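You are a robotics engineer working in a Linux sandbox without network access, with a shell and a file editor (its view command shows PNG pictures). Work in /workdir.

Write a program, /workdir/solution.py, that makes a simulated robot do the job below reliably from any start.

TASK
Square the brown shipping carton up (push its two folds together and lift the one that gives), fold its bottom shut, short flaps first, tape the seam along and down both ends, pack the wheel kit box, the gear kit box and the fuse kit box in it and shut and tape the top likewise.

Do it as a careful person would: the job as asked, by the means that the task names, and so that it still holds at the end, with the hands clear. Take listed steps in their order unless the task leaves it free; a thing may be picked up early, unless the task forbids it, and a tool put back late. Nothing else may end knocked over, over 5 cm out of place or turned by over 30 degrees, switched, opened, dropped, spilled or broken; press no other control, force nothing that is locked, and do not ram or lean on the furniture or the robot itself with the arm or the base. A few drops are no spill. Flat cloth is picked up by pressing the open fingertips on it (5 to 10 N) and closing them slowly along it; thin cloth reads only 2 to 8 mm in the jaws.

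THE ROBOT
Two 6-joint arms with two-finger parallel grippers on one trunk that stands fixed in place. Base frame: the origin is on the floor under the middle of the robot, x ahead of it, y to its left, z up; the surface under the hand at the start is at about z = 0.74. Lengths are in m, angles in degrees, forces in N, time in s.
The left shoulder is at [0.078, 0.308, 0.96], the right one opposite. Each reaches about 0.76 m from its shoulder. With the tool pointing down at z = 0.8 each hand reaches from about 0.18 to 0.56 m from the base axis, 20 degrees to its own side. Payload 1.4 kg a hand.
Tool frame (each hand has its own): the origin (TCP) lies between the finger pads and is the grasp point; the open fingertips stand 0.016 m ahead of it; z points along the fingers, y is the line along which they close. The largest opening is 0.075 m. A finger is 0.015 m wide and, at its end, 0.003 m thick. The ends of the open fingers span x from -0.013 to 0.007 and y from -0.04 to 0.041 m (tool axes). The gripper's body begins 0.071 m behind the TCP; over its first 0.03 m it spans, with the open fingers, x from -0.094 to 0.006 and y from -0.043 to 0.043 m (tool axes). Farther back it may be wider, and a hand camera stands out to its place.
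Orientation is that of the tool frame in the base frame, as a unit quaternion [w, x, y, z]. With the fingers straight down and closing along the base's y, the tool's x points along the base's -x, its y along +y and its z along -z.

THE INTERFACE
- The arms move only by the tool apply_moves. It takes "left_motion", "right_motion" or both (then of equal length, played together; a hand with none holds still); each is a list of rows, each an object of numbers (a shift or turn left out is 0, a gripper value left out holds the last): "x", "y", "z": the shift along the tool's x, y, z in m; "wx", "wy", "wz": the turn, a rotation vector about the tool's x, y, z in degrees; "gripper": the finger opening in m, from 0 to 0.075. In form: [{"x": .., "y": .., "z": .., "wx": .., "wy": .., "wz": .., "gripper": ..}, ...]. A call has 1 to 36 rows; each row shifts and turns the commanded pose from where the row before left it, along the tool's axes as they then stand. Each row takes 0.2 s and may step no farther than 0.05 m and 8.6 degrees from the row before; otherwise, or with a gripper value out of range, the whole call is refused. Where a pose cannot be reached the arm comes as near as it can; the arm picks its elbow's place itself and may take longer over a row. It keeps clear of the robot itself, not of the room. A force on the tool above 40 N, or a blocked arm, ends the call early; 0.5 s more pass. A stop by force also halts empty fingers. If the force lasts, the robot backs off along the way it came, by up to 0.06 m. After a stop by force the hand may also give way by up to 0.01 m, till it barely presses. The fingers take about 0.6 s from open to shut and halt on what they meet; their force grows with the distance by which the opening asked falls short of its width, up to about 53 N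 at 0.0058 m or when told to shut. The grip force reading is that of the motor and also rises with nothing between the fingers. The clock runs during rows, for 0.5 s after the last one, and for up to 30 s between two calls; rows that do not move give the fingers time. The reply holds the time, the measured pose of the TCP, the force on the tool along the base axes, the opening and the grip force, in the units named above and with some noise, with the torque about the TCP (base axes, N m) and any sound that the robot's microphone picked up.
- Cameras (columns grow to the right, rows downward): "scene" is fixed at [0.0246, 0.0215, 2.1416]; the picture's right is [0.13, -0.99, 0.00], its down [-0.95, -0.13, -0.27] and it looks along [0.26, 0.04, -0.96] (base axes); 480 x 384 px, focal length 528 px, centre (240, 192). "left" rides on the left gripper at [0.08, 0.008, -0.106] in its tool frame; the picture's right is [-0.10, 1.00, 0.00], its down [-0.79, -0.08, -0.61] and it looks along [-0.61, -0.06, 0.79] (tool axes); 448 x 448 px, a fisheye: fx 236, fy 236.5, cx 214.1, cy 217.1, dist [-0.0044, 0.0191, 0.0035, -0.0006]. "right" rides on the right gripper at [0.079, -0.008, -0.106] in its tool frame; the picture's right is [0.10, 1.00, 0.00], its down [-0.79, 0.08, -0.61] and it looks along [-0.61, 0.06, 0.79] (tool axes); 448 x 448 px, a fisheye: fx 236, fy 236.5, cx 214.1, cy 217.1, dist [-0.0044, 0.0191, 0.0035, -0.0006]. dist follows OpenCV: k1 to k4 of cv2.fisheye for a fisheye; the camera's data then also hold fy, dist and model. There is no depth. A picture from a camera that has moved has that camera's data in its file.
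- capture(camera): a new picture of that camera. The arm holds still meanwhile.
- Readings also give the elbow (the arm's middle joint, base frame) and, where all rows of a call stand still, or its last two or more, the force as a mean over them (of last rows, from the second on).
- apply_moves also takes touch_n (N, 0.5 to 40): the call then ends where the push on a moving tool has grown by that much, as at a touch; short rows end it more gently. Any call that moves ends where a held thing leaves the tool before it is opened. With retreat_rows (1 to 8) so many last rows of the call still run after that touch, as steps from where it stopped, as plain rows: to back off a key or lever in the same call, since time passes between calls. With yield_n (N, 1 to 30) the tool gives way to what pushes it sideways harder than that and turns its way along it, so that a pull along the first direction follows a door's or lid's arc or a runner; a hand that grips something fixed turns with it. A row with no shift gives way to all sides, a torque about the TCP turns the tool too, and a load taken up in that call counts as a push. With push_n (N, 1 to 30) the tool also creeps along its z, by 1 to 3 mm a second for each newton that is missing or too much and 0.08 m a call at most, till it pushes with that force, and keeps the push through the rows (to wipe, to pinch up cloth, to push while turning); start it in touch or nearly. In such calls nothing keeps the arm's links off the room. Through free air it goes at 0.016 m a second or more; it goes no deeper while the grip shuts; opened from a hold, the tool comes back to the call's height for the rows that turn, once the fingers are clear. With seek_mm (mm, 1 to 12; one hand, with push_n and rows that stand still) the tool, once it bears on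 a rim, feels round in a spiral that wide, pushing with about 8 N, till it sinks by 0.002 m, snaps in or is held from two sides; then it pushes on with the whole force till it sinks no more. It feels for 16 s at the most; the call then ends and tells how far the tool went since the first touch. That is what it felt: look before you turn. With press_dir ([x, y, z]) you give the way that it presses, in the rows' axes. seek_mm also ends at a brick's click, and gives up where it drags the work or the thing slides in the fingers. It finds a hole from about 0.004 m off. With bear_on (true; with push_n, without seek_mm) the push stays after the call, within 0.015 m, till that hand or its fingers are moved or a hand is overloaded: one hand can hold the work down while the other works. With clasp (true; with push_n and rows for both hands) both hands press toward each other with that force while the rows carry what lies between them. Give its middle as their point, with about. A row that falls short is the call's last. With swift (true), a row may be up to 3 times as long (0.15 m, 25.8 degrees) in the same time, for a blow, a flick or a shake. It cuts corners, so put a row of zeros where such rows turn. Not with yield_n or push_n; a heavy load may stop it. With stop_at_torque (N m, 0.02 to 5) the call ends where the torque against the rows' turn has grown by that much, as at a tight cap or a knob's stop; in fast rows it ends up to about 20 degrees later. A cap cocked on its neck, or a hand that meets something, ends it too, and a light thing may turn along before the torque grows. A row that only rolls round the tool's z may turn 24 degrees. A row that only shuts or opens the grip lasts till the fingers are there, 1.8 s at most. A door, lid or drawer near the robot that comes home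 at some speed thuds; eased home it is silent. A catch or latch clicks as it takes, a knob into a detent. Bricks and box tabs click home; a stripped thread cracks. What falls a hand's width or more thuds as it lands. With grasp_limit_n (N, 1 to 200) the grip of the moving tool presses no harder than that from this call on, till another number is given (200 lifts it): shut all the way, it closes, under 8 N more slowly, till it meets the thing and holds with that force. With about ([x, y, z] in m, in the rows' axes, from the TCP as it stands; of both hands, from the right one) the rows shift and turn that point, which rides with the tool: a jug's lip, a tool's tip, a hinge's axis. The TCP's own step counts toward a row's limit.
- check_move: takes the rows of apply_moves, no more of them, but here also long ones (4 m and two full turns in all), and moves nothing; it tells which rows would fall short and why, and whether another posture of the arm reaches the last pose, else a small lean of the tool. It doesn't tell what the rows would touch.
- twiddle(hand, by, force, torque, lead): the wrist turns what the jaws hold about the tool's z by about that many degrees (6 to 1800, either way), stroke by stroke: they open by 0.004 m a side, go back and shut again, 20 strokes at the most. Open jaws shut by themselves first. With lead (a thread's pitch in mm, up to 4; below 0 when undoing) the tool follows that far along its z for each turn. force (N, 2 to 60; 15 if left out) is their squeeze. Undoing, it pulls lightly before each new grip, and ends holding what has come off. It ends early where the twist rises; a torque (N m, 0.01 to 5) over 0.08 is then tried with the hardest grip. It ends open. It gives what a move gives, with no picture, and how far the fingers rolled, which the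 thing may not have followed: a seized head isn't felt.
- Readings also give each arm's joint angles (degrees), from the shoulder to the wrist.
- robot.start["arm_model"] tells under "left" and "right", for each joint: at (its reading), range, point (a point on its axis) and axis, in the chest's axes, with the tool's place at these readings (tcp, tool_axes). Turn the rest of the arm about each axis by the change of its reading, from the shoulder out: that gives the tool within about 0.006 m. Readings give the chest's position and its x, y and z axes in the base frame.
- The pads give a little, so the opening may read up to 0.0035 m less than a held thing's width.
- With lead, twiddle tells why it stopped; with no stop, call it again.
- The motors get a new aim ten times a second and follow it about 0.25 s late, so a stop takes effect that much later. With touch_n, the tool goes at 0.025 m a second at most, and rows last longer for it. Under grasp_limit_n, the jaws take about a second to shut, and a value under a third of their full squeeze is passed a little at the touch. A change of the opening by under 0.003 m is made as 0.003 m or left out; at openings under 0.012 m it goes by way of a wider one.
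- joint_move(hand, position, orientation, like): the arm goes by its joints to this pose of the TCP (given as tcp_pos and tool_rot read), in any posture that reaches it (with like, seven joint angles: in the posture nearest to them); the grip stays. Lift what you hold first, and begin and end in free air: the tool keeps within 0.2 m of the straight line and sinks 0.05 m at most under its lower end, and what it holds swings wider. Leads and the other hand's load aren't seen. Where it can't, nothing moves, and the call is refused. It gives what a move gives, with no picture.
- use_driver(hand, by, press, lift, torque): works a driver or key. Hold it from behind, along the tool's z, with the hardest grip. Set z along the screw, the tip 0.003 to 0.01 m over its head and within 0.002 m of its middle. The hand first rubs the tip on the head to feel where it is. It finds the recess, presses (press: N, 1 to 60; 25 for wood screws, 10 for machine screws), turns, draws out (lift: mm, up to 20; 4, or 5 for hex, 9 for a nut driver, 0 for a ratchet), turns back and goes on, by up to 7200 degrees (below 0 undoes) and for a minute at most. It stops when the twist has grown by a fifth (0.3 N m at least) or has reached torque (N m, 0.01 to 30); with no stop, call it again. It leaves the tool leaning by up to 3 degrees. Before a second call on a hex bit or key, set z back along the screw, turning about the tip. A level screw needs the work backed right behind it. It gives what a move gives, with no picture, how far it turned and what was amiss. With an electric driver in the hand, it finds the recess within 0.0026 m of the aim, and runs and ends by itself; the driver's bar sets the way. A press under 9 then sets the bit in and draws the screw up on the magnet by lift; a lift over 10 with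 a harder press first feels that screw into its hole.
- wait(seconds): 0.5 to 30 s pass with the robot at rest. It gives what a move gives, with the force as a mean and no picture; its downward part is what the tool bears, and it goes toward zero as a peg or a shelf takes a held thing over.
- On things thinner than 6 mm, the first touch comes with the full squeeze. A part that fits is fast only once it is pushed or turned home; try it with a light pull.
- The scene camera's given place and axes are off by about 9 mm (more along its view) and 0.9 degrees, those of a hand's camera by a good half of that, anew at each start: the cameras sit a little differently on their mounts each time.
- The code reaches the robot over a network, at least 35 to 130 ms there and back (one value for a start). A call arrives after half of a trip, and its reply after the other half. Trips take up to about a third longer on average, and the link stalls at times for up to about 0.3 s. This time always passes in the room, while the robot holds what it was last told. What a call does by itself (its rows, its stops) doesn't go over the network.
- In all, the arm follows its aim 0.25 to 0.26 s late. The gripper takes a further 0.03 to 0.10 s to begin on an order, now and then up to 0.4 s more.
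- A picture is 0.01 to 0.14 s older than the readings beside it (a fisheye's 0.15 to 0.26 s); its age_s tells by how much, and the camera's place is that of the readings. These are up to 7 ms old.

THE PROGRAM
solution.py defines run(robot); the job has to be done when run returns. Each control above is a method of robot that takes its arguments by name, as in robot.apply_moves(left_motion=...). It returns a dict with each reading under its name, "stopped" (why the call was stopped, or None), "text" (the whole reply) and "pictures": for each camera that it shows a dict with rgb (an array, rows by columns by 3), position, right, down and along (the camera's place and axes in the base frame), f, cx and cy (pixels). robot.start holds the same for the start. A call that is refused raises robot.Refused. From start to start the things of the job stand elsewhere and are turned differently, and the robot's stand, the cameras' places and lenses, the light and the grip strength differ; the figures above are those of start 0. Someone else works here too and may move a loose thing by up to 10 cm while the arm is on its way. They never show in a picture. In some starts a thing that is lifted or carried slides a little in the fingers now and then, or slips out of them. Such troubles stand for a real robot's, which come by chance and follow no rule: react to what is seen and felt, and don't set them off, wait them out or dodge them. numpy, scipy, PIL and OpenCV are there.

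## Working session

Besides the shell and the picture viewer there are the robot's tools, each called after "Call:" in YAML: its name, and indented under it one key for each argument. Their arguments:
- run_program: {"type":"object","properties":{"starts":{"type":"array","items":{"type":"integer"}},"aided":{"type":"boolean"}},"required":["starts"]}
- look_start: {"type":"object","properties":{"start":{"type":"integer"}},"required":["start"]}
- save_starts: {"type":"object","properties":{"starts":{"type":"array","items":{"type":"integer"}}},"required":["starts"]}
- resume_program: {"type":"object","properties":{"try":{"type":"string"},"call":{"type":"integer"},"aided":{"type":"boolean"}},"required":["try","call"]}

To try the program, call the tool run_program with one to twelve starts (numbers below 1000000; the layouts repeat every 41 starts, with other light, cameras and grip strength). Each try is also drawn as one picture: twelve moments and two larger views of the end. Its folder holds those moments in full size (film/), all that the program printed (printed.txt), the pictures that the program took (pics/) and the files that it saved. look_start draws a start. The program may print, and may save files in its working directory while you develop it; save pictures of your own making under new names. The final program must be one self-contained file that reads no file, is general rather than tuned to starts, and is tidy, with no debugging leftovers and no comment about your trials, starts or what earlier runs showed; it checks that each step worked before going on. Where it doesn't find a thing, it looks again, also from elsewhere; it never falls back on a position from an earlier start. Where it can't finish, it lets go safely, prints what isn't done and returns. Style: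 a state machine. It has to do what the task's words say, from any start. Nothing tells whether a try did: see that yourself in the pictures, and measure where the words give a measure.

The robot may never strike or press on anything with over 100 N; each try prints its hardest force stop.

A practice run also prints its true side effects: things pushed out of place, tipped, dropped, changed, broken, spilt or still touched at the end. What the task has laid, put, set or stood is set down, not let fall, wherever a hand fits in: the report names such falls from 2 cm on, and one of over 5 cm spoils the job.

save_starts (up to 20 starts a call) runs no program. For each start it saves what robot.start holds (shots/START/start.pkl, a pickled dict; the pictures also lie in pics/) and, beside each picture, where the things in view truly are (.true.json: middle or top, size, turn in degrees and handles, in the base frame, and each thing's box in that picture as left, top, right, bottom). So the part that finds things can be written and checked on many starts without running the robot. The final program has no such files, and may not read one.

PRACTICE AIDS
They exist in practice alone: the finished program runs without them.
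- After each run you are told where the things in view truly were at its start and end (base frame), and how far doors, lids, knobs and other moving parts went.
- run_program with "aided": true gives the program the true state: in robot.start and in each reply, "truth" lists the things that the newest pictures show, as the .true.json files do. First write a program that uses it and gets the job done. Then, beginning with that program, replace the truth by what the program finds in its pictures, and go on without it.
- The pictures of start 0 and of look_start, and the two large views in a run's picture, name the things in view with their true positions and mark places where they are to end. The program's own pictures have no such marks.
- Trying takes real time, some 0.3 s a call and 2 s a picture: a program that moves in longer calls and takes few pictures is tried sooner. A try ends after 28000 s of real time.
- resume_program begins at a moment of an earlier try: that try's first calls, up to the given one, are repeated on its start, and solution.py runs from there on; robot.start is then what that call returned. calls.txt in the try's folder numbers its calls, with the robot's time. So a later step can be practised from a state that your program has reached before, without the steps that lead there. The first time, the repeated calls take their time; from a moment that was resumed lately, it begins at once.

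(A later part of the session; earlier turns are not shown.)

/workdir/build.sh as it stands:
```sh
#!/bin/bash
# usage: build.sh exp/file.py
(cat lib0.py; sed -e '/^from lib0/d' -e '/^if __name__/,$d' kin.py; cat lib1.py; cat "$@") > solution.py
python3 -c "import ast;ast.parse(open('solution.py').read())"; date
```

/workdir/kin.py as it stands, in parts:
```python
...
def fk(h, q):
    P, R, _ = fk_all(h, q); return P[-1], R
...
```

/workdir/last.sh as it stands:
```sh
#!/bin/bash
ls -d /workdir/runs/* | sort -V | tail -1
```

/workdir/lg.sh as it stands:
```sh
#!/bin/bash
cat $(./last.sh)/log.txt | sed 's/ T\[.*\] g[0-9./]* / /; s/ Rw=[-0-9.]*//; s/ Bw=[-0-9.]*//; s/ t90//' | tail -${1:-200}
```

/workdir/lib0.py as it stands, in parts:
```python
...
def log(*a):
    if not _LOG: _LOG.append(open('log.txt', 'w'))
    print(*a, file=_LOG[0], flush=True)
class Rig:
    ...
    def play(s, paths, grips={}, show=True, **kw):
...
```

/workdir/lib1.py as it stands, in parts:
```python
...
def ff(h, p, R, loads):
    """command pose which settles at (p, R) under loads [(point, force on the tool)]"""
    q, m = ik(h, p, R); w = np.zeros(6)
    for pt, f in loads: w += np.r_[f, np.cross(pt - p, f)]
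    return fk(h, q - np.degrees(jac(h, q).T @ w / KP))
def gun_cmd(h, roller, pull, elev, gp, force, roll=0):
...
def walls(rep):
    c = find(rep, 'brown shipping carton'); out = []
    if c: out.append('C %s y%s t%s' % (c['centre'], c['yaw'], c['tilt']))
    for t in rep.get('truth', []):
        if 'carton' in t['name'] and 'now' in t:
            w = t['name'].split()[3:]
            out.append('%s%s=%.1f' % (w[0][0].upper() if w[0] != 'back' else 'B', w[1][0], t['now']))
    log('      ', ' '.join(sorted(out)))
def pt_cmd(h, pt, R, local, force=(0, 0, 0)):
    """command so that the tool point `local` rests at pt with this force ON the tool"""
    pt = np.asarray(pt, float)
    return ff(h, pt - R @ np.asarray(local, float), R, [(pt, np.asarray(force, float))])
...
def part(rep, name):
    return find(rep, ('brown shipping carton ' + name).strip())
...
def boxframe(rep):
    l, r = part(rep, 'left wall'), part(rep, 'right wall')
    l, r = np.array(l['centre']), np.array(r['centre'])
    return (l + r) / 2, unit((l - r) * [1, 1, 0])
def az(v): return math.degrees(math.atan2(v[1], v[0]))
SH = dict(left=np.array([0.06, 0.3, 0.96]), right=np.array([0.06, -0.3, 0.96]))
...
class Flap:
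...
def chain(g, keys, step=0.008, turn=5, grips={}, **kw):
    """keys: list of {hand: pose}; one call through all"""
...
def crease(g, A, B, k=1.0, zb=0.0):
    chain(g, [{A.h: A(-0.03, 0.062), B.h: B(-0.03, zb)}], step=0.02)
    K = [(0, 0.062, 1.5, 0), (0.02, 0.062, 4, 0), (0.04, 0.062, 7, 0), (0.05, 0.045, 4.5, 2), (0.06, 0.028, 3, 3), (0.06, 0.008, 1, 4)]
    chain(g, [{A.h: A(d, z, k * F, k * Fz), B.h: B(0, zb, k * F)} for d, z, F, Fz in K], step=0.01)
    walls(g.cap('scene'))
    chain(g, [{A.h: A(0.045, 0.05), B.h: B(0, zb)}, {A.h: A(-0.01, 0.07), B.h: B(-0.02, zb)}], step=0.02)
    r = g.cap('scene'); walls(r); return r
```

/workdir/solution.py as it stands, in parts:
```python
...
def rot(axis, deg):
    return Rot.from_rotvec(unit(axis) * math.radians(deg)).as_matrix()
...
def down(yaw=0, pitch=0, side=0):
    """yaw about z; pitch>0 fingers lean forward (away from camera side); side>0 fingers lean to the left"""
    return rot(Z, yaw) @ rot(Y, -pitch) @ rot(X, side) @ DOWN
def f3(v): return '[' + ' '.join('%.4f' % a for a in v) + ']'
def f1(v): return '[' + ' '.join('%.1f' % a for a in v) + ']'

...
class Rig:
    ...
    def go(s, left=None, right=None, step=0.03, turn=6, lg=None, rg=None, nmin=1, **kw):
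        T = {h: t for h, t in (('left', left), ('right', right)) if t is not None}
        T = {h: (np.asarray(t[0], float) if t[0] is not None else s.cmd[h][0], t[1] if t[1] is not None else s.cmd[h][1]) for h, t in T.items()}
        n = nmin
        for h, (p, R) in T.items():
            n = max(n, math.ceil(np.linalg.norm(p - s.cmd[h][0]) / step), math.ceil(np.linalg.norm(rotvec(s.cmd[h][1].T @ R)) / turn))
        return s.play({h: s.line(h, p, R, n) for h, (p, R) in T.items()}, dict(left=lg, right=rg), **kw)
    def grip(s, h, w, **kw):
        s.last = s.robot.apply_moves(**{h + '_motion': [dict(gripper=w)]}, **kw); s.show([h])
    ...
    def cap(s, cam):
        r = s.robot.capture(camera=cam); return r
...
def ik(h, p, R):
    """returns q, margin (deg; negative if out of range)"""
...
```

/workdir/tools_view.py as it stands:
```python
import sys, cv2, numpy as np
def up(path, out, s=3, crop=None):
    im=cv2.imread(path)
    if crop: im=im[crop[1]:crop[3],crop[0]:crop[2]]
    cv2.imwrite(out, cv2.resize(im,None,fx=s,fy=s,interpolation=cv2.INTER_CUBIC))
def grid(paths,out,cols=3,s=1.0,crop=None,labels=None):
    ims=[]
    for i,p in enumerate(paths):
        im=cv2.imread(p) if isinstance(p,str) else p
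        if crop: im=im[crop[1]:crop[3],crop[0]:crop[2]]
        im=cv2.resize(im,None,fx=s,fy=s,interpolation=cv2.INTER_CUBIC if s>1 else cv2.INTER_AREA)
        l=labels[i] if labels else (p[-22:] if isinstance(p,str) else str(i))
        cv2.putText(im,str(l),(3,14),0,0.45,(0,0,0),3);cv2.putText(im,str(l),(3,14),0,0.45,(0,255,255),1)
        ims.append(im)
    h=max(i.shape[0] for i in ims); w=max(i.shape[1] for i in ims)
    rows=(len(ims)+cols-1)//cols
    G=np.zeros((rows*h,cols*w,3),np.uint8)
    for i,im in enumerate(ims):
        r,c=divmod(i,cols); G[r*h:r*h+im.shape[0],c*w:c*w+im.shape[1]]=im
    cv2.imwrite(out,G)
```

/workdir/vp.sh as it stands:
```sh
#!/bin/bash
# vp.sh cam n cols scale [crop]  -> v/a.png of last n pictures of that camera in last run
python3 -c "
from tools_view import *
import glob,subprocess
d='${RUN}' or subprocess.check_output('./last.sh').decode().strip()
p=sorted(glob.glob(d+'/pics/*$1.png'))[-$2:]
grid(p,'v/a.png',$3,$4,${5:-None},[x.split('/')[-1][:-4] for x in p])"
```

```bash
cd /workdir; python - <<'EOF'
s=open('lib1.py').read()
s=s.replace("    q, m = ik(h, p, R); w = np.zeros(6)\n","    q, m = ik(h, p, R); w = np.zeros(6)\n    if m < 0: raise ValueError('reach %s %s %s %.0f' % (h, f3(p), f1(q), m))\n")
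s+='''
class Side(Flap):
    def __init__(s, h, H, n, along, pitch=45, roll=0):
        s.h, s.H, s.n = h, H, n; s.R = rot(np.cross(Z, n), roll) @ down(az(along), pitch)
    def __call__(s, d, z, F=0.0, Fz=0.0):
        return pt_cmd(s.h, s.H + z * Z + (0.006 - d) * s.n, s.R, (0, 0, 0.016), F * s.n + Fz * Z)
'''
open('lib1.py','w').write(s)
EOF
cat > exp/e23.py <<'EOF'
def run(robot):
    g = Rig(robot)
    r = g.cap('scene'); c, u = boxframe(r)
    def pinch(c, u, dz=0):
        v = np.cross(u, Z); return pt_cmd('left', c - 0.077 * v + 0.05 * u + (0.10 + dz) * Z, down(az(-u), 40), (0, 0, 0))
    g.go(right=([0.36, -0.38, 1.03], down(50, 25)), left=pinch(c, u, 0.07), lg=0.05)
    g.go(left=pinch(c, u), step=0.015)
    g.grip('left', 0.0, grasp_limit_n=15)
    c1, u1 = np.array([0.42, -0.09, c[2]]), rot(Z, 132) @ X
    g.go(left=pinch(c1, u1, 0.006), step=0.01, turn=3)
    g.go(left=pinch(c1, u1), lg=0.0)
    g.grip('left', 0.04, grasp_limit_n=200)
    g.go(left=pinch(c1, u1, 0.07))
    r = g.cap('scene'); walls(r)
    if abs(az(boxframe(r)[1]) - 130) > 12: return
    def sides(r):
        c, u = boxframe(r); v = np.cross(u, Z)
        return Side('left', c + 0.077 * v + 0.051 * Z + 0.01 * u, v, -u, 45, 8), Flap('right', c - 0.077 * v + 0.051 * Z, -v, 45)
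    L, R = sides(r)
    g.go(left=L(-0.04, 0.12), lg=0.0)
    g.go(right=R(-0.05, 0.1), rg=0.055)
    L, R = sides(crease(g, R, L, 1.5))
    L, R = sides(crease(g, L, R, 1.5))
    g.cap('left')
EOF
./build.sh exp/e23.py; python - <<'EOF'
import sys; sys.path.insert(0,'/workdir')
from solution import *
c=np.array([0.42,-0.09,0.866]);u=rot(Z,132)@X;v=np.cross(u,Z)
L=Side('left', c + 0.077 * v + 0.051 * Z + 0.01 * u, v, -u, 45, 8); R=Flap('right', c - 0.077 * v + 0.051 * Z, -v, 45)
print(v, L.R[:,2])
for F in (L,R):
  for a in ((-0.04,0.12),(-0.03,0),(0.04,0.062,10),(0.06,0.008)): print(f1(ik(F.h,*F(*a))[0]))
EOF
```

```text
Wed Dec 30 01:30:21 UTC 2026
[ 0.74314483  0.66913061 -0.        ] [ 0.40001373 -0.59133205 -0.70022527]
[28.2 30.9 58.1 48.9 70.6 -8.9]
[29.4 29.7 87.6 20.3 71.4 -8.0]
[42.6 23.5 83.2 31.0 68.9 1.2]
[41.0 24.6 93.8 17.0 79.4 0.7]
[19.6 -27.1 119.8 43.8 76.7 -18.5]
[20.6 -23.0 145.2 14.1 77.4 -17.8]
[26.7 -10.3 120.1 15.2 79.4 -13.8]
[27.1 -2.9 128.3 10.1 81.9 -13.1]
```

Call:
resume_program:
  try: "026_start32"
  call: 64
  aided: true

```text
start 32: the program ran to its end; ended at 140 s after 22 calls; force stops 0; side effects: none; picture: runs/028_start32/film.png
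truly, at the start (base frame, m): brown shipping carton middle [0.425, -0.16, 0.742], turned -90.0 degrees; wheel kit box middle [0.425, 0.185, 0.765], turned -90.0 degrees; brown shipping carton inside top [0.38, -0.16, 0.818], turned -90.0 degrees; gear kit box middle [0.517, 0.185, 0.768], turned -90.0 degrees; fuse kit box middle [0.337, 0.185, 0.762], turned -90.0 degrees; oak board middle [0.35, 0.44, 0.865], turned -90.0 degrees; battery lead middle [0.444, 0.623, 0.854], turned -90.0 degrees; brown shipping carton back wall middle [0.425, -0.31, 0.751], turned to 178.0 degrees (shut 90.0, open 0.0); battery lead middle [0.48, 0.623, 0.854], turned -90.0 degrees; brown shipping carton back bottom flap middle [0.336, -0.31, 0.751], turned to 0.0 degrees (shut 90.0, open 0.0); sanding block middle [0.51, 0.4, 0.865], turned -90.0 degrees; brown shipping carton back top flap middle [0.514, -0.31, 0.751], turned to 0.0 degrees (shut 90.0, open 0.0); brown shipping carton front bottom flap middle [0.336, -0.16, 0.742], turned to 0.0 degrees (shut 90.0, open 0.0); brown shipping carton left wall middle [0.425, -0.125, 0.748], turned to 2.0 degrees (shut 90.0, open 0.0); brown shipping carton left bottom flap middle [0.34, -0.125, 0.748], turned to 0.0 degrees (shut 90.0, open 0.0); brown shipping carton front top flap middle [0.514, -0.16, 0.742], turned to 0.0 degrees (shut 90.0, open 0.0)
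truly, at the end (base frame, m): brown shipping carton middle [0.398, -0.16, 0.866], turned -31.0 degrees; brown shipping carton inside top [0.437, -0.094, 0.911], turned -31.0 degrees; gear kit box middle [0.52, 0.192, 0.768], turned -91.0 degrees; fuse kit box middle [0.337, 0.185, 0.762], turned -90.0 degrees; brown shipping carton front bottom flap middle [0.398, -0.159, 0.955], turned to 1.4 degrees (shut 90.0, open 0.0); brown shipping carton back bottom flap middle [0.475, -0.028, 0.955], turned to 1.4 degrees (shut 90.0, open 0.0); brown shipping carton left bottom flap middle [0.373, -0.056, 0.921], turned to 79.0 degrees (shut 90.0, open 0.0); brown shipping carton right bottom flap middle [0.501, -0.132, 0.922], turned to 76.6 degrees (shut 90.0, open 0.0); brown shipping carton back wall middle [0.476, -0.027, 0.866], turned to 90.0 degrees (shut 90.0, open 0.0); brown shipping carton front top flap middle [0.397, -0.16, 0.778], turned to -0.7 degrees (shut 90.0, open 0.0); brown shipping carton left wall middle [0.34, -0.036, 0.866], turned to 90.0 degrees (shut 90.0, open 0.0); brown shipping carton right wall middle [0.533, -0.15, 0.866], turned to 90.0 degrees (shut 90.0, open 0.0); brown shipping carton left top flap middle [0.341, -0.037, 0.782], turned to 1.0 degrees (shut 90.0, open 0.0); brown shipping carton right top flap middle [0.533, -0.151, 0.782], turned to -0.0 degrees (shut 90.0, open 0.0); brown shipping carton back top flap middle [0.476, -0.027, 0.778], turned to -0.2 degrees (shut 90.0, open 0.0); carton leaflet middle [0.71, 0.03, 0.873], turned -90.0 degrees
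truly, parts that move: brown shipping carton back wall turns from 90 (shut) to 0 (open) degrees: 178 at the start, 89.9 to 178 on the way, 90 at the end; brown shipping carton back bottom flap turns from 90 (shut) to 0 (open) degrees: 0 at the start, -0.5 to 14.1 on the way, 1.4 at the end; brown shipping carton back top flap turns from 90 (shut) to 0 (open) degrees: 0 at the start, -0.3 to 4.5 on the way, -0.2 at the end; brown shipping carton front bottom flap turns from 90 (shut) to 0 (open) degrees: 0 at the start, -1.4 to 10.2 on the way, 1.4 at the end; brown shipping carton left wall turns from 90 (shut) to 0 (open) degrees: 2 at the start, 2 to 90.1 on the way, 90 at the end; brown shipping carton left bottom flap turns from 90 (shut) to 0 (open) degrees: 0 at the start, 0 to 79.1 on the way, 79 at the end; brown shipping carton front top flap turns from 90 (shut) to 0 (open) degrees: 0 at the start, -14.5 to 4.4 on the way, -0.7 at the end; brown shipping carton right bottom flap turns from 90 (shut) to 0 (open) degrees: 76.7 at the start, 76.5 to 77.6 on the way, 76.6 at the end
```

```bash
cd /workdir; ./lg.sh; tail -3 $(./last.sh)/calls.txt
```

```text
t102.9 l p[0.3219 -0.0868 1.0539] e[0.4 7.5 17.9] er[-1.0 -2.3 -0.3] F[-4.7 6.3 -4.8] q[51, 20, 71, 53, 70, -28] 
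t102.9 r p[0.3623 -0.3775 1.0202] e[2.3 2.5 -9.8] er[1.8 1.5 2.1] F[-0.4 0.9 -3.2] q[-20, 7, 88, 80, 65, -70] 
t104.5 l p[0.3205 -0.0871 0.9843] e[-1.0 7.2 18.3] er[0.2 -0.7 -0.4] F[1.3 -1.6 3.0] q[51, 19, 86, 39, 70, -27] 
t108.7 l p[0.3222 -0.0907 0.9859] e[0.7 3.6 19.9] er[-0.9 -1.2 -0.4] F[2.8 -2.8 4.1] q[51, 19, 86, 38, 70, -27] 
t111.9 l p[0.3297 -0.1015 0.9860] e[0.4 2.9 14.0] er[-1.1 -1.3 -2.2] F[0.0 2.2 -1.5] q[57, 19, 88, 31, 95, 5] 
t112.8 l p[0.3301 -0.1013 0.9859] e[0.8 3.1 19.9] er[-1.3 -1.4 -1.4] F[1.4 -1.5 2.2] q[57, 19, 88, 31, 95, 6] 
t113.8 l p[0.3297 -0.1015 0.9858] e[0.4 2.9 19.8] er[-1.5 -1.0 -0.9] F[1.4 -1.0 2.0] q[57, 19, 88, 31, 96, 6] 
t115.0 l p[0.3313 -0.1036 1.0525] e[2.0 0.8 16.5] er[-2.8 -1.9 -0.8] F[-1.4 5.6 -3.9] q[57, 19, 74, 44, 96, 6] 
       Bb=-0.5 Bt=0.9 C [0.364, -0.141, 0.866] y-47.0 Fb=1.3 Ft=1.1 Lb=79.0 Lt=1.0 Lw=87.6 Rb=76.6
t117.3 l p[0.4960 0.0141 1.0677] e[-2.7 3.8 19.5] er[-0.7 -1.4 0.7] F[-8.9 4.3 -5.7] q[28, 28, 58, 49, 72, -8] 
t119.3 r p[0.3079 -0.1945 1.0243] e[-6.2 -2.7 3.1] er[0.3 2.2 3.3] F[3.5 -0.2 2.9] q[15, -28, 123, 45, 70, -25] 
t121.4 r p[0.3257 -0.1801 0.9920] e[-3.0 -1.9 8.8] er[0.9 0.8 1.0] F[0.7 -2.4 3.6] q[18, -26, 130, 33, 74, -21] 
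t121.4 l p[0.4895 0.0101 0.9425] e[-2.0 6.6 14.3] er[-0.1 0.7 -0.5] F[4.7 -1.4 1.6] q[29, 28, 86, 23, 71, -8] 
t127.8 r p[0.3712 -0.1372 0.9276] e[-4.3 -11.7 26.5] er[0.1 0.2 -0.6] F[-7.3 -11.1 18.2] q[25, -5, 127, 20, 80, -15] 
t127.8 l p[0.4787 0.0040 0.9326] e[16.8 27.6 5.1] er[2.9 -1.5 2.4] F[7.5 5.2 0.9] q[31, 27, 90, 21, 76, -6] 
       Bb=13.7 Bt=4.5 C [0.401, -0.136, 0.865] y-35.0 t89 Fb=10.2 Ft=-14.5 Lb=79.1 Lt=1.0 Lw=90.1 Rb=77.4 Rt=-0.0
t129.9 r p[0.3509 -0.1606 1.0011] e[7.6 3.9 9.9] er[1.4 -0.9 -0.2] F[2.6 1.8 2.6] q[21, -20, 126, 29, 76, -18] 
t129.9 l p[0.4793 -0.0020 0.9392] e[-4.9 1.4 11.0] er[-0.1 -0.3 -0.2] F[-5.2 2.2 -1.7] q[31, 27, 89, 20, 73, -6] 
       Bb=1.4 Bt=1.0 C [0.393, -0.156, 0.866] y-34.0 Fb=1.4 Ft=-1.2 Lb=78.7 Lt=1.0 Lw=88.1 Rb=76.5 Rt=-0.0
t131.7 l p[0.4823 0.0128 0.9902] e[-1.5 -1.4 -0.0] er[-0.4 0.1 -2.2] F[-1.1 1.2 -3.2] q[31, 22, 84, 28, 81, 2] 
t131.7 r p[0.3612 -0.1999 0.9271] e[-5.1 -0.4 5.9] er[0.5 1.9 -1.2] F[-0.3 0.0 2.7] q[9, -13, 136, 20, 63, -39] 
t137.9 l p[0.4549 -0.0352 0.9751] e[46.3 14.1 82.2] er[-4.0 -11.9 4.3] F[3.4 8.1 13.5] q[41, 21, 91, 18, 95, 10] 
t137.9 r p[0.3768 -0.1763 0.9233] e[-9.9 -6.1 -2.7] er[-0.3 2.1 -0.4] F[-6.4 -3.8 2.4] q[14, -8, 134, 16, 65, -37] 
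       Bb=14.1 Bt=-0.3 C [0.392, -0.168, 0.866] y-33.0 Fb=2.0 Ft=4.4 Lb=79.1 Lt=1.0 Lw=90.1 Rb=77.6 Rt=-0.0
t140.2 l p[0.4723 -0.0005 1.0038] e[-0.4 2.0 5.6] er[-0.5 -0.4 0.7] F[-3.8 1.4 -3.6] q[34, 21, 83, 29, 85, 6] 
t140.2 r p[0.3769 -0.1876 0.9251] e[5.0 3.6 3.9] er[0.7 0.5 -0.2] F[4.2 2.4 0.2] q[11, -10, 134, 16, 64, -38] 
       Bb=1.4 Bt=-0.2 C [0.398, -0.16, 0.866] y-31.0 Fb=1.4 Ft=-0.7 Lb=79.0 Lt=1.0 Lw=90.0 Rb=76.6 Rt=-0.0
84 140.2 s apply_moves
85 140.3 s capture
86 140.4 s capture
```

```bash
cd /workdir
sed -n 50,60p runs/026_start32/calls.txt
cat > exp/e24.py <<'EOF'
def run(robot):
    g = Rig(robot)
    r = g.cap('scene'); walls(r)
    def ends(r, a=35, b=35):
        c, u = boxframe(r); return Flap('left', c + 0.111 * u + 0.047 * Z, u, a), Flap('right', c - 0.111 * u + 0.047 * Z, -u, b)
    L, R = ends(r)
    both = lambda *a: dict(left=L(*a), right=R(*a))
    def fl():
        r = g.cap('scene'); log('   t%.1f' % g.last['time'], [part(r, h + ' bottom flap')['now'] for h in ('left', 'right')]); return r
    chain(g, [both(0.01, 0.075)], step=0.02, show=False)
    for hold in (0, 0, 0, 10, 30):
        chain(g, [both(0.045, 0.045, 1, 1), both(0.058, 0.0, 0, 4), both(0.052, -0.018, -1, 4)], step=0.015, show=False)
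        fl()
        if hold: g.last = robot.wait(seconds=hold); fl()
        chain(g, [both(0.058, 0), both(0.05, 0.055)], step=0.015, show=False)
        fl()
    g.last = robot.wait(seconds=10); r = fl()
    for a, b in ((8, 38), (38, 8)):
        L, R = ends(r)
        chain(g, [both(0.058, 0.0, 0, 4), both(0.045, -0.035, -1, 4)], step=0.015, show=False)
        L, R = ends(r, a, b)
        chain(g, [both(0.035, -0.04, -3, 3)], step=0.015); fl()
        chain(g, [both(0.02, -0.04, -5, 2)], step=0.015); fl()
        chain(g, [both(0.01, -0.04, -7, 2)], step=0.015); fl()
        L, R = ends(r)
        chain(g, [both(0.045, -0.035), both(0.058, 0), both(0.05, 0.055)], step=0.015, show=False)
        r = fl()
    chain(g, [both(0.0, 0.1)], step=0.02)
    walls(g.cap('scene'))
EOF
./build.sh exp/e24.py
```

```text
50 78.2 s apply_moves
51 78.3 s capture
52 79.7 s apply_moves
53 84.9 s apply_moves
54 85.0 s capture
55 87.2 s apply_moves
56 87.3 s capture
57 88.9 s apply_moves
58 93.3 s apply_moves
59 93.4 s capture
60 94.8 s apply_moves
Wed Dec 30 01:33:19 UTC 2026
```

Call:
resume_program:
  try: "026_start32"
  call: 55
  aided: true

```text
start 32: the program ran to its end; ended at 188 s after 48 calls; force stops 0; side effects: none; picture: runs/029_start32/film.png
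truly, at the start (base frame, m): brown shipping carton middle [0.425, -0.16, 0.742], turned -90.0 degrees; wheel kit box middle [0.425, 0.185, 0.765], turned -90.0 degrees; brown shipping carton inside top [0.38, -0.16, 0.818], turned -90.0 degrees; gear kit box middle [0.517, 0.185, 0.768], turned -90.0 degrees; fuse kit box middle [0.337, 0.185, 0.762], turned -90.0 degrees; oak board middle [0.35, 0.44, 0.865], turned -90.0 degrees; battery lead middle [0.444, 0.623, 0.854], turned -90.0 degrees; brown shipping carton back wall middle [0.425, -0.31, 0.751], turned to 178.0 degrees (shut 90.0, open 0.0); battery lead middle [0.48, 0.623, 0.854], turned -90.0 degrees; brown shipping carton back bottom flap middle [0.336, -0.31, 0.751], turned to 0.0 degrees (shut 90.0, open 0.0); sanding block middle [0.51, 0.4, 0.865], turned -90.0 degrees; brown shipping carton back top flap middle [0.514, -0.31, 0.751], turned to 0.0 degrees (shut 90.0, open 0.0); brown shipping carton front bottom flap middle [0.336, -0.16, 0.742], turned to 0.0 degrees (shut 90.0, open 0.0); brown shipping carton left wall middle [0.425, -0.125, 0.748], turned to 2.0 degrees (shut 90.0, open 0.0); brown shipping carton left bottom flap middle [0.34, -0.125, 0.748], turned to 0.0 degrees (shut 90.0, open 0.0); brown shipping carton front top flap middle [0.514, -0.16, 0.742], turned to 0.0 degrees (shut 90.0, open 0.0)
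truly, at the end (base frame, m): brown shipping carton middle [0.326, -0.152, 0.866], turned -83.0 degrees; wheel kit box middle [0.425, 0.185, 0.765], turned -90.0 degrees; brown shipping carton inside top [0.402, -0.143, 0.911], turned -83.0 degrees; gear kit box middle [0.52, 0.192, 0.768], turned -91.0 degrees; fuse kit box middle [0.337, 0.185, 0.762], turned -90.0 degrees; brown shipping carton right bottom flap middle [0.413, -0.221, 0.903], turned to 105.4 degrees (shut 90.0, open 0.0); brown shipping carton left bottom flap middle [0.392, -0.072, 0.903], turned to 105.4 degrees (shut 90.0, open 0.0); brown shipping carton left wall middle [0.389, -0.035, 0.866], turned to 87.3 degrees (shut 90.0, open 0.0); brown shipping carton right wall middle [0.416, -0.257, 0.866], turned to 87.3 degrees (shut 90.0, open 0.0); brown shipping carton back bottom flap middle [0.48, -0.14, 0.955], turned to -0.5 degrees (shut 90.0, open 0.0); brown shipping carton front bottom flap middle [0.325, -0.152, 0.955], turned to -1.4 degrees (shut 90.0, open 0.0); brown shipping carton back wall middle [0.479, -0.14, 0.866], turned to 92.7 degrees (shut 90.0, open 0.0); brown shipping carton left top flap middle [0.39, -0.036, 0.782], turned to 1.0 degrees (shut 90.0, open 0.0); brown shipping carton right top flap middle [0.416, -0.257, 0.782], turned to -0.0 degrees (shut 90.0, open 0.0); brown shipping carton back top flap middle [0.478, -0.141, 0.778], turned to 1.4 degrees (shut 90.0, open 0.0); brown shipping carton front top flap middle [0.326, -0.152, 0.778], turned to -0.1 degrees (shut 90.0, open 0.0)
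truly, parts that move: brown shipping carton back wall turns from 90 (shut) to 0 (open) degrees: 178 at the start, 89 to 178 on the way, 92.7 at the end; brown shipping carton back bottom flap turns from 90 (shut) to 0 (open) degrees: 0 at the start, -0.5 to 0 on the way, -0.5 at the end; brown shipping carton back top flap turns from 90 (shut) to 0 (open) degrees: 0 at the start, 0 to 2 on the way, 1.4 at the end; brown shipping carton front bottom flap turns from 90 (shut) to 0 (open) degrees: 0 at the start, -3.2 to 0.4 on the way, -1.4 at the end; brown shipping carton left wall turns from 90 (shut) to 0 (open) degrees: 2 at the start, 2 to 91 on the way, 87.3 at the end; brown shipping carton left bottom flap turns from 90 (shut) to 0 (open) degrees: 0 at the start, 0 to 168.3 on the way, 105.4 at the end; brown shipping carton front top flap turns from 90 (shut) to 0 (open) degrees: 0 at the start, -0.5 to 2.1 on the way, -0.1 at the end; brown shipping carton right wall turns from 90 (shut) to 0 (open) degrees: 91 at the start, 86.7 to 91 on the way, 87.3 at the end
```

```bash
cd /workdir; ./lg.sh; tail -3 $(./last.sh)/calls.txt
```

```text
       Bb=-0.1 Bt=0.5 C [0.328, -0.134, 0.866] y-83.0 Fb=-1.5 Ft=0.7 Lb=37.0 Lt=1.0 Lw=87.0 Rb=43.5 Rt=-0.0
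   t91.8 [125.1, 128.0]
   t94.2 [64.6, 67.4]
   t96.5 [125.7, 129.1]
   t98.8 [68.4, 71.6]
   t101.1 [129.0, 130.5]
   t103.4 [71.6, 74.5]
   t105.8 [130.6, 132.2]
   t116.5 [133.0, 133.5]
   t118.8 [80.1, 80.5]
   t121.2 [132.5, 132.9]
   t151.9 [136.2, 135.4]
   t154.3 [82.3, 81.8]
   t165.0 [82.3, 81.8]
t169.7 l p[0.3809 -0.0404 0.8867] e[0.0 -24.7 14.9] er[-7.9 -2.5 -3.2] F[-5.8 3.4 0.3] q[50, 42, 68, 56, 90, -35] 
t169.7 r p[0.4111 -0.2171 0.9000] e[1.6 22.5 32.6] er[6.3 -1.0 0.1] F[-4.8 7.8 11.6] q[1, 12, 114, 45, 48, -96] 
   t169.7 [166.4, 136.6]
t170.9 l p[0.3784 -0.0351 0.8804] e[0.5 -45.0 5.8] er[-9.8 -3.0 -2.7] F[5.7 -13.7 1.5] q[50, 41, 72, 54, 91, -34] 
t170.9 r p[0.4113 -0.2169 0.9016] e[-5.5 44.4 31.4] er[10.8 0.6 1.5] F[-5.7 14.6 8.9] q[-1, 14, 113, 46, 44, -99] 
   t170.9 [168.2, 131.9]
t172.1 l p[0.3798 -0.0367 0.8830] e[6.2 -68.3 9.2] er[-14.3 -5.0 -2.9] F[5.2 -18.9 2.5] q[50, 39, 75, 51, 90, -34] 
t172.1 r p[0.4111 -0.2188 0.9023] e[-9.7 60.7 32.4] er[13.9 1.5 2.3] F[-5.3 19.1 7.4] q[-2, 14, 112, 48, 43, -100] 
   t172.1 [165.3, 130.6]
   t175.8 [97.0, 82.7]
t180.2 l p[0.3822 -0.0491 0.8937] e[5.2 -38.5 40.8] er[-9.3 -4.4 -2.4] F[2.3 -8.9 7.6] q[43, 23, 104, 15, 70, -36] 
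t180.2 r p[0.4074 -0.2229 0.8848] e[5.7 15.7 7.5] er[5.2 -0.8 2.3] F[2.2 2.9 2.0] q[16, 11, 115, 40, 82, -82] 
   t180.2 [138.8, 166.3]
t181.5 l p[0.3829 -0.0468 0.8952] e[7.2 -57.5 41.9] er[-12.5 -5.5 -3.4] F[3.8 -16.6 3.4] q[43, 21, 107, 11, 69, -36] 
t181.5 r p[0.4088 -0.2243 0.8849] e[2.0 37.1 3.7] er[7.6 -0.1 2.5] F[-1.0 12.4 0.8] q[15, 11, 115, 40, 81, -82] 
   t181.5 [136.1, 164.9]
t182.6 l p[0.3853 -0.0431 0.8999] e[13.9 -73.5 51.3] er[-15.6 -7.6 -4.2] F[2.7 -19.2 3.4] q[42, 20, 109, 9, 68, -36] 
t182.6 r p[0.4116 -0.2257 0.8849] e[3.3 54.3 2.7] er[11.7 -0.1 2.7] F[1.2 18.0 0.0] q[13, 11, 115, 39, 78, -82] 
   t182.6 [134.0, 162.4]
   t186.1 [105.4, 105.4]
t187.8 l p[0.3782 0.0021 1.0096] e[-6.2 4.0 -10.7] er[1.2 1.3 -0.2] F[-0.6 -0.4 -4.1] q[40, 16, 83, 51, 73, -40] 
t187.8 r p[0.4173 -0.2669 1.0206] e[-0.4 -4.4 0.4] er[-0.9 -0.9 -0.0] F[-6.8 2.4 -4.8] q[-5, 10, 86, 77, 54, -105] 
       Bb=-0.5 Bt=1.4 C [0.326, -0.152, 0.866] y-83.0 Fb=-1.4 Ft=-0.1 Lb=105.4 Lt=1.0 Lw=87.3 Rb=105.4 Rt=-0.0
101 186.2 s capture
102 187.8 s apply_moves
103 187.8 s capture
```

Call:
resume_program:
  try: "029_start32"
  call: 102
  aided: true

```text
start 32: the program ran to its end; ended at 287 s after 48 calls; force stops 0; side effects: none; picture: runs/030_start32/film.png
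truly, at the start (base frame, m): brown shipping carton middle [0.425, -0.16, 0.742], turned -90.0 degrees; wheel kit box middle [0.425, 0.185, 0.765], turned -90.0 degrees; brown shipping carton inside top [0.38, -0.16, 0.818], turned -90.0 degrees; gear kit box middle [0.517, 0.185, 0.768], turned -90.0 degrees; fuse kit box middle [0.337, 0.185, 0.762], turned -90.0 degrees; oak board middle [0.35, 0.44, 0.865], turned -90.0 degrees; battery lead middle [0.444, 0.623, 0.854], turned -90.0 degrees; brown shipping carton back wall middle [0.425, -0.31, 0.751], turned to 178.0 degrees (shut 90.0, open 0.0); battery lead middle [0.48, 0.623, 0.854], turned -90.0 degrees; brown shipping carton back bottom flap middle [0.336, -0.31, 0.751], turned to 0.0 degrees (shut 90.0, open 0.0); sanding block middle [0.51, 0.4, 0.865], turned -90.0 degrees; brown shipping carton back top flap middle [0.514, -0.31, 0.751], turned to 0.0 degrees (shut 90.0, open 0.0); brown shipping carton front bottom flap middle [0.336, -0.16, 0.742], turned to 0.0 degrees (shut 90.0, open 0.0); brown shipping carton left wall middle [0.425, -0.125, 0.748], turned to 2.0 degrees (shut 90.0, open 0.0); brown shipping carton left bottom flap middle [0.34, -0.125, 0.748], turned to 0.0 degrees (shut 90.0, open 0.0); brown shipping carton front top flap middle [0.514, -0.16, 0.742], turned to 0.0 degrees (shut 90.0, open 0.0)
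truly, at the end (base frame, m): brown shipping carton middle [0.318, -0.172, 0.866], turned -81.0 degrees; wheel kit box middle [0.425, 0.185, 0.765], turned -90.0 degrees; brown shipping carton inside top [0.394, -0.159, 0.911], turned -81.0 degrees; gear kit box middle [0.52, 0.192, 0.768], turned -91.0 degrees; brown shipping carton right bottom flap middle [0.405, -0.231, 0.907], turned to 99.6 degrees (shut 90.0, open 0.0); brown shipping carton left bottom flap middle [0.382, -0.085, 0.908], turned to 98.6 degrees (shut 90.0, open 0.0); brown shipping carton right wall middle [0.412, -0.268, 0.866], turned to 91.0 degrees (shut 90.0, open 0.0); brown shipping carton front bottom flap middle [0.317, -0.172, 0.955], turned to -1.5 degrees (shut 90.0, open 0.0); brown shipping carton back bottom flap middle [0.469, -0.144, 0.955], turned to -0.5 degrees (shut 90.0, open 0.0); brown shipping carton left wall middle [0.375, -0.047, 0.866], turned to 91.0 degrees (shut 90.0, open 0.0); brown shipping carton back wall middle [0.469, -0.144, 0.866], turned to 89.0 degrees (shut 90.0, open 0.0); brown shipping carton right top flap middle [0.412, -0.268, 0.782], turned to -0.0 degrees (shut 90.0, open 0.0); brown shipping carton left top flap middle [0.376, -0.048, 0.782], turned to 1.0 degrees (shut 90.0, open 0.0); brown shipping carton front top flap middle [0.318, -0.172, 0.778], turned to 0.3 degrees (shut 90.0, open 0.0); brown shipping carton back top flap middle [0.468, -0.144, 0.778], turned to 1.4 degrees (shut 90.0, open 0.0); red tape gun middle [0.43, -0.52, 0.769], turned 10.0 degrees
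truly, parts that move: brown shipping carton back wall turns from 90 (shut) to 0 (open) degrees: 178 at the start, 87 to 178 on the way, 89 at the end; brown shipping carton back bottom flap turns from 90 (shut) to 0 (open) degrees: 0 at the start, -0.5 to 0 on the way, -0.5 at the end; brown shipping carton back top flap turns from 90 (shut) to 0 (open) degrees: 0 at the start, 0 to 2 on the way, 1.4 at the end; brown shipping carton front bottom flap turns from 90 (shut) to 0 (open) degrees: 0 at the start, -3.2 to 0 on the way, -1.5 at the end; brown shipping carton left wall turns from 90 (shut) to 0 (open) degrees: 2 at the start, 2 to 92.9 on the way, 91 at the end; brown shipping carton left bottom flap turns from 90 (shut) to 0 (open) degrees: 0 at the start, 0 to 168.3 on the way, 98.6 at the end; brown shipping carton front top flap turns from 90 (shut) to 0 (open) degrees: 0 at the start, -0.5 to 2.4 on the way, 0.3 at the end; brown shipping carton right wall turns from 90 (shut) to 0 (open) degrees: 87 at the start, 86.7 to 92.9 on the way, 91 at the end
```

```bash
cd /workdir; ./lg.sh | grep '^   t'; ./build.sh exp/e23.py
```

```text
   t191.7 [129.9, 130.2]
   t194.1 [104.1, 104.0]
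   t196.4 [130.9, 131.4]
   t198.7 [101.4, 101.4]
   t201.1 [133.3, 131.1]
   t203.4 [106.8, 107.2]
   t205.8 [130.1, 131.5]
   t216.5 [130.8, 132.5]
   t218.8 [103.8, 103.6]
   t221.1 [129.3, 130.4]
   t251.8 [133.6, 133.1]
   t254.1 [100.8, 100.7]
   t264.9 [100.8, 100.7]
   t269.3 [163.2, 138.7]
   t270.4 [166.8, 134.6]
   t271.6 [163.5, 133.4]
   t275.3 [98.6, 95.4]
   t279.8 [139.9, 167.2]
   t280.9 [136.3, 167.2]
   t282.1 [133.6, 166.5]
   t285.7 [98.6, 99.6]
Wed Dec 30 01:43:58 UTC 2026
```

Call:
resume_program:
  try: "029_start32"
  call: 102
  aided: true

```text
start 32: the program ran to its end; ended at 228 s after 22 calls; force stops 0; side effects: order carton left bottom is still touched; order carton front bottom is still touched; picture: runs/031_start32/film.png
truly, at the start (base frame, m): brown shipping carton middle [0.425, -0.16, 0.742], turned -90.0 degrees; wheel kit box middle [0.425, 0.185, 0.765], turned -90.0 degrees; brown shipping carton inside top [0.38, -0.16, 0.818], turned -90.0 degrees; gear kit box middle [0.517, 0.185, 0.768], turned -90.0 degrees; fuse kit box middle [0.337, 0.185, 0.762], turned -90.0 degrees; oak board middle [0.35, 0.44, 0.865], turned -90.0 degrees; battery lead middle [0.444, 0.623, 0.854], turned -90.0 degrees; brown shipping carton back wall middle [0.425, -0.31, 0.751], turned to 178.0 degrees (shut 90.0, open 0.0); battery lead middle [0.48, 0.623, 0.854], turned -90.0 degrees; brown shipping carton back bottom flap middle [0.336, -0.31, 0.751], turned to 0.0 degrees (shut 90.0, open 0.0); sanding block middle [0.51, 0.4, 0.865], turned -90.0 degrees; brown shipping carton back top flap middle [0.514, -0.31, 0.751], turned to 0.0 degrees (shut 90.0, open 0.0); brown shipping carton front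 bottom flap middle [0.336, -0.16, 0.742], turned to 0.0 degrees (shut 90.0, open 0.0); brown shipping carton left wall middle [0.425, -0.125, 0.748], turned to 2.0 degrees (shut 90.0, open 0.0); brown shipping carton left bottom flap middle [0.34, -0.125, 0.748], turned to 0.0 degrees (shut 90.0, open 0.0); brown shipping carton front top flap middle [0.514, -0.16, 0.742], turned to 0.0 degrees (shut 90.0, open 0.0)
truly, at the end (base frame, m): brown shipping carton middle [0.356, -0.327, 0.866], turned 1.0 degrees; wheel kit box middle [0.425, 0.185, 0.765], turned -90.0 degrees; brown shipping carton inside top [0.354, -0.253, 0.915], turned 1.0 degrees; gear kit box middle [0.52, 0.192, 0.768], turned -91.0 degrees; fuse kit box middle [0.337, 0.185, 0.762], turned -90.0 degrees; brown shipping carton left bottom flap middle [0.284, -0.256, 0.912], turned to 97.6 degrees (shut 90.0, open 0.0); brown shipping carton front bottom flap middle [0.356, -0.323, 0.954], turned to 14.0 degrees (shut 90.0, open 0.0); brown shipping carton back bottom flap middle [0.359, -0.18, 0.964], turned to 1.4 degrees (shut 90.0, open 0.0); brown shipping carton right bottom flap middle [0.431, -0.249, 0.914], turned to 95.1 degrees (shut 90.0, open 0.0); brown shipping carton back wall middle [0.359, -0.173, 0.876], turned to 92.6 degrees (shut 90.0, open 0.0); brown shipping carton left wall middle [0.246, -0.253, 0.871], turned to 87.4 degrees (shut 90.0, open 0.0); brown shipping carton back top flap middle [0.359, -0.168, 0.787], turned to -0.4 degrees (shut 90.0, open 0.0); brown shipping carton front top flap middle [0.356, -0.32, 0.778], turned to 1.6 degrees (shut 90.0, open 0.0); brown shipping carton left top flap middle [0.246, -0.248, 0.786], turned to 1.0 degrees (shut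 90.0, open 0.0); red tape gun middle [0.43, -0.52, 0.769], turned 10.0 degrees; carton leaflet middle [0.71, 0.03, 0.873], turned -90.0 degrees
truly, parts that move: brown shipping carton back wall turns from 90 (shut) to 0 (open) degrees: 178 at the start, 90.6 to 178 on the way, 92.6 at the end; brown shipping carton back bottom flap turns from 90 (shut) to 0 (open) degrees: 0 at the start, -0.5 to 1.4 on the way, 1.4 at the end; brown shipping carton back top flap turns from 90 (shut) to 0 (open) degrees: 0 at the start, -0.4 to 1.4 on the way, -0.4 at the end; brown shipping carton front bottom flap turns from 90 (shut) to 0 (open) degrees: 0 at the start, -1.4 to 17.5 on the way, 14 at the end; brown shipping carton left wall turns from 90 (shut) to 0 (open) degrees: 2 at the start, 2 to 89.4 on the way, 87.4 at the end; brown shipping carton left bottom flap turns from 90 (shut) to 0 (open) degrees: 0 at the start, 0 to 107.6 on the way, 97.6 at the end; brown shipping carton front top flap turns from 90 (shut) to 0 (open) degrees: 0 at the start, -0.1 to 2.9 on the way, 1.6 at the end; brown shipping carton right bottom flap turns from 90 (shut) to 0 (open) degrees: 105.4 at the start, 95.1 to 105.4 on the way, 95.1 at the end
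```

```bash
cd /workdir; ./lg.sh; tail -3 $(./last.sh)/calls.txt
```

```text
t190.3 l p[0.3224 -0.0984 1.0523] e[2.4 7.3 16.3] er[-1.4 -2.3 -0.3] F[-4.8 6.6 -5.0] q[52, 21, 69, 51, 71, -25] 
t190.3 r p[0.3672 -0.3785 1.0232] e[7.2 1.5 -6.8] er[1.6 0.6 2.6] F[1.2 -0.2 -1.6] q[-20, 7, 87, 79, 65, -71] 
t191.9 l p[0.3210 -0.0992 0.9845] e[1.0 6.5 18.5] er[-0.3 -0.9 0.0] F[1.8 -2.1 3.2] q[52, 21, 85, 38, 71, -25] 
t196.0 l p[0.3223 -0.1020 0.9858] e[2.3 3.7 19.8] er[-1.1 -1.4 -0.1] F[0.3 -0.5 1.8] q[52, 21, 85, 37, 71, -25] 
t199.0 l p[0.3317 -0.1058 0.9857] e[2.4 -1.4 13.7] er[-1.6 -1.3 -2.0] F[2.4 -1.7 0.8] q[57, 20, 88, 31, 95, 6] 
t199.9 l p[0.3320 -0.1055 0.9853] e[2.7 -1.1 19.3] er[-1.7 -1.4 -1.0] F[4.2 -5.3 4.5] q[57, 20, 88, 31, 96, 6] 
t200.9 l p[0.3314 -0.1044 0.9827] e[2.1 -0.0 16.7] er[-1.5 -1.0 -0.9] F[2.5 -3.1 1.3] q[57, 20, 88, 31, 96, 7] 
t202.1 l p[0.3328 -0.1065 1.0522] e[3.5 -2.1 16.2] er[-3.0 -2.0 -0.9] F[-0.3 4.1 -3.4] q[57, 20, 73, 44, 96, 7] 
       Bb=-0.5 Bt=1.1 C [0.366, -0.145, 0.866] y-46.0 Fb=1.4 Ft=0.4 Lb=96.9 Lt=1.0 Lw=87.4 Rb=95.3
t204.2 l p[0.5000 0.0104 1.0661] e[0.4 3.1 17.9] er[-1.2 -2.0 1.2] F[-7.9 4.5 -5.2] q[28, 29, 59, 47, 73, -6] 
t206.3 r p[0.3158 -0.1987 1.0252] e[-0.4 -2.7 4.0] er[0.3 1.5 1.9] F[3.3 -1.3 3.6] q[14, -27, 123, 44, 70, -26] 
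t208.4 r p[0.3301 -0.1846 0.9930] e[-0.6 -2.4 9.8] er[1.1 0.3 0.7] F[0.7 -2.4 2.5] q[17, -25, 130, 32, 73, -22] 
t208.4 l p[0.4901 0.0033 0.9439] e[-2.3 2.9 15.7] er[-0.6 0.3 -0.6] F[3.8 -1.2 1.6] q[29, 28, 86, 23, 72, -7] 
t215.0 r p[0.3810 -0.1258 0.9157] e[3.9 3.1 14.6] er[1.8 -0.8 0.8] F[0.6 -0.6 3.5] q[25, -2, 128, 14, 78, -16] 
t215.0 l p[0.4574 -0.0322 0.9332] e[-5.6 -5.3 5.6] er[-1.0 1.1 -1.0] F[4.4 -4.4 -0.8] q[35, 28, 90, 20, 72, -3] 
       Bb=1.0 Bt=-0.4 C [0.359, -0.21, 0.866] y-27.0 Fb=16.5 Ft=0.7 Lb=107.6 Lt=1.0 Lw=87.4 Rb=95.2 Rt=-0.0
t217.1 r p[0.3563 -0.1648 1.0016] e[11.1 3.7 10.4] er[1.4 -1.3 -0.3] F[2.9 2.3 2.6] q[20, -20, 125, 29, 76, -19] 
t217.1 l p[0.4798 -0.0062 0.9341] e[-5.3 0.3 5.9] er[-0.5 0.3 0.2] F[-5.1 2.1 -2.5] q[31, 28, 89, 20, 73, -5] 
       Bb=1.0 Bt=-0.4 C [0.356, -0.214, 0.866] y-27.0 Fb=15.7 Ft=0.7 Lb=97.0 Lt=1.0 Lw=87.4 Rb=95.2 Rt=-0.0
t219.1 l p[0.4286 -0.0380 0.9962] e[1.8 -2.7 6.0] er[-1.4 -0.6 -2.5] F[0.4 -1.0 -1.8] q[42, 18, 90, 25, 93, 15] 
t219.1 r p[0.3434 -0.2602 0.9328] e[9.1 0.7 11.6] er[0.6 -0.4 -2.0] F[0.1 2.0 2.7] q[-6, -18, 138, 30, 52, -61] 
t225.7 l p[0.3605 -0.1081 0.9228] e[-3.4 -5.1 29.0] er[-2.5 -0.9 -1.1] F[-0.3 -0.2 3.2] q[55, 28, 90, 24, 101, 25] 
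t225.7 r p[0.3549 -0.2255 0.9334] e[4.6 4.8 9.0] er[1.4 -1.2 1.6] F[-1.7 1.8 0.5] q[0, -16, 138, 24, 52, -57] 
       Bb=1.4 Bt=-0.4 C [0.359, -0.309, 0.866] y-1.0 Fb=14.0 Ft=1.6 Lb=97.0 Lt=1.0 Lw=87.4 Rb=95.1 Rt=-0.0
t228.0 l p[0.4219 -0.0579 1.0119] e[4.2 -4.8 13.7] er[-1.8 -1.6 0.6] F[4.4 -5.0 1.6] q[46, 19, 85, 28, 98, 19] 
t228.0 r p[0.3482 -0.2518 0.9267] e[9.4 0.2 5.5] er[0.3 -0.5 -0.0] F[4.6 2.0 0.1] q[-4, -16, 138, 28, 52, -61] 
       Bb=1.4 Bt=-0.4 C [0.356, -0.327, 0.866] y1.0 t86 Fb=14.0 Ft=1.6 Lb=97.6 Lt=1.0 Lw=87.4 Rb=95.1 Rt=-0.0
122 228.0 s apply_moves
123 228.1 s capture
124 228.2 s capture
```

```bash
cd /workdir; ./vp.sh scene 5 3 2.0 "(150,60,400,280)"
```

```text
(no output)
```

View /workdir/v/a.png

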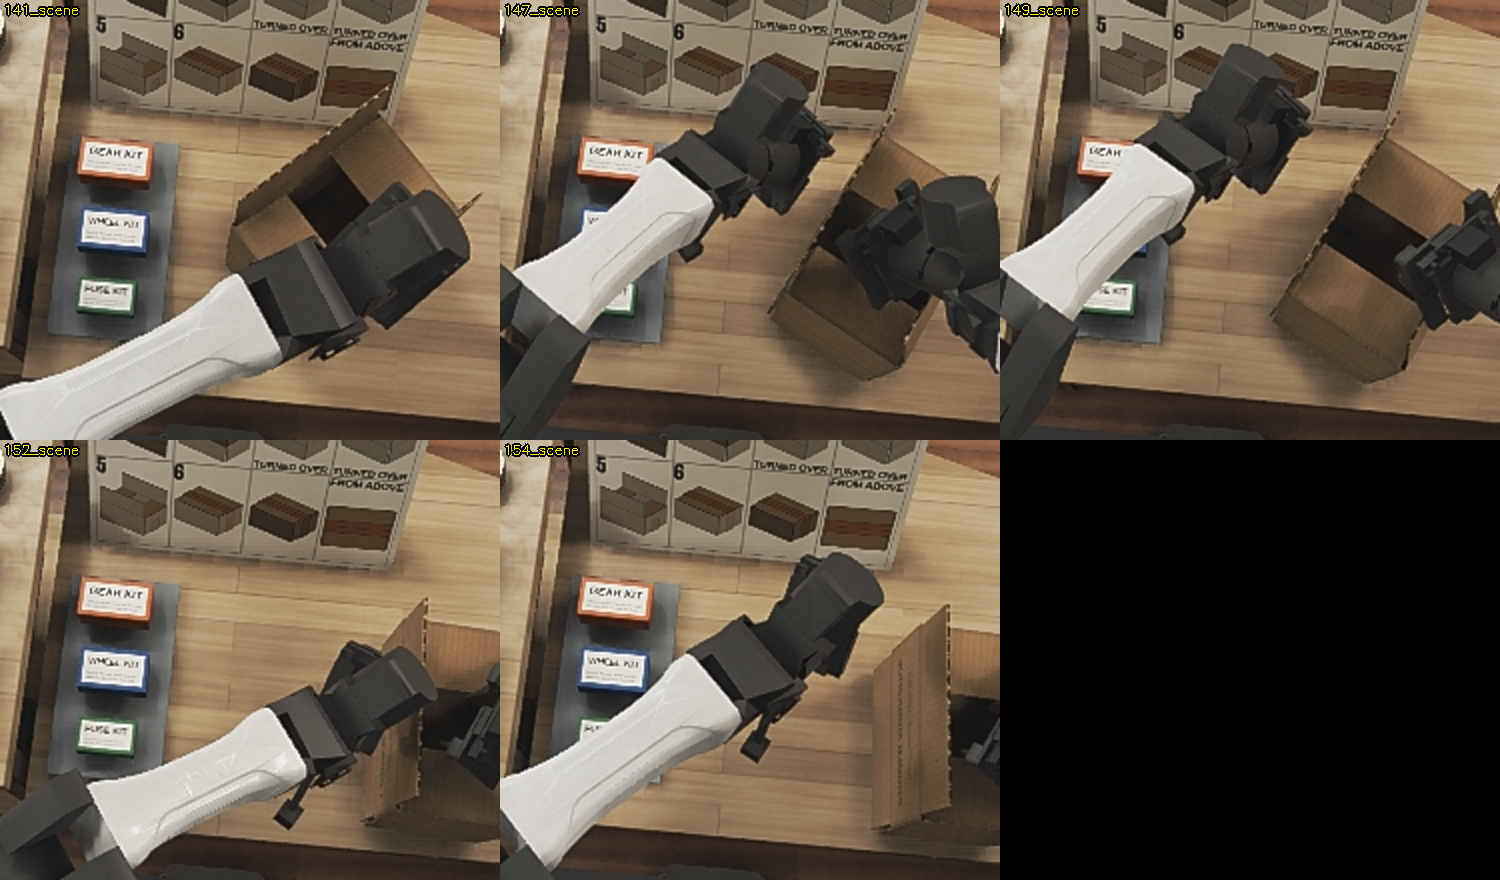

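```bash
cd /workdir
cat > exp/e25.py <<'EOF'
def run(robot):
    g = Rig(robot); rng = np.random.default_rng(1); out = []
    def rnd(h):
        s = 1 if h == 'left' else -1
        while True:
            p = np.array([rng.uniform(0.3, 0.5), s * rng.uniform(0.12, 0.2) if h == 'left' else -rng.uniform(0.12, 0.5), rng.uniform(0.98, 1.05) if h == 'left' else rng.uniform(0.88, 1.05)])
            R = down(az(p - SH[h]) + rng.uniform(-40, 40), rng.uniform(0, 45), rng.uniform(-25, 25))
            q, m = ik(h, p, R)
            if m > 8: return q
    Q = {h: ik(h, *g.cmd[h])[0] for h in SH}
    for k in range(12):
        base = {h: rnd(h) for h in SH}
        for j in range(4):
            T = {h: base[h] + (rng.choice([-1, 1], 6) * rng.uniform(0.5, 3, 6) if j else 0) for h in SH}
            n = max(2, math.ceil(max(np.abs(T[h] - Q[h]).sum() for h in SH) / 6))
            g.play({h: [fk(h, Q[h] + (T[h] - Q[h]) * i / n) for i in range(1, n + 1)] for h in SH}, show=False)
            for h in SH: out.append(dict(h=h, q0=Q[h].tolist(), q1=T[h].tolist(), q=g.last[h + '_joint angles'], p=g.last[h + '_tcp_pos'], r=g.last[h + '_tool_rot'], F=g.last[h + '_force'], n=n))
            Q = T
    json.dump(out, open('cal.json', 'w'))
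EOF
./build.sh exp/e25.py
```

```text
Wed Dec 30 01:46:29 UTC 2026
```

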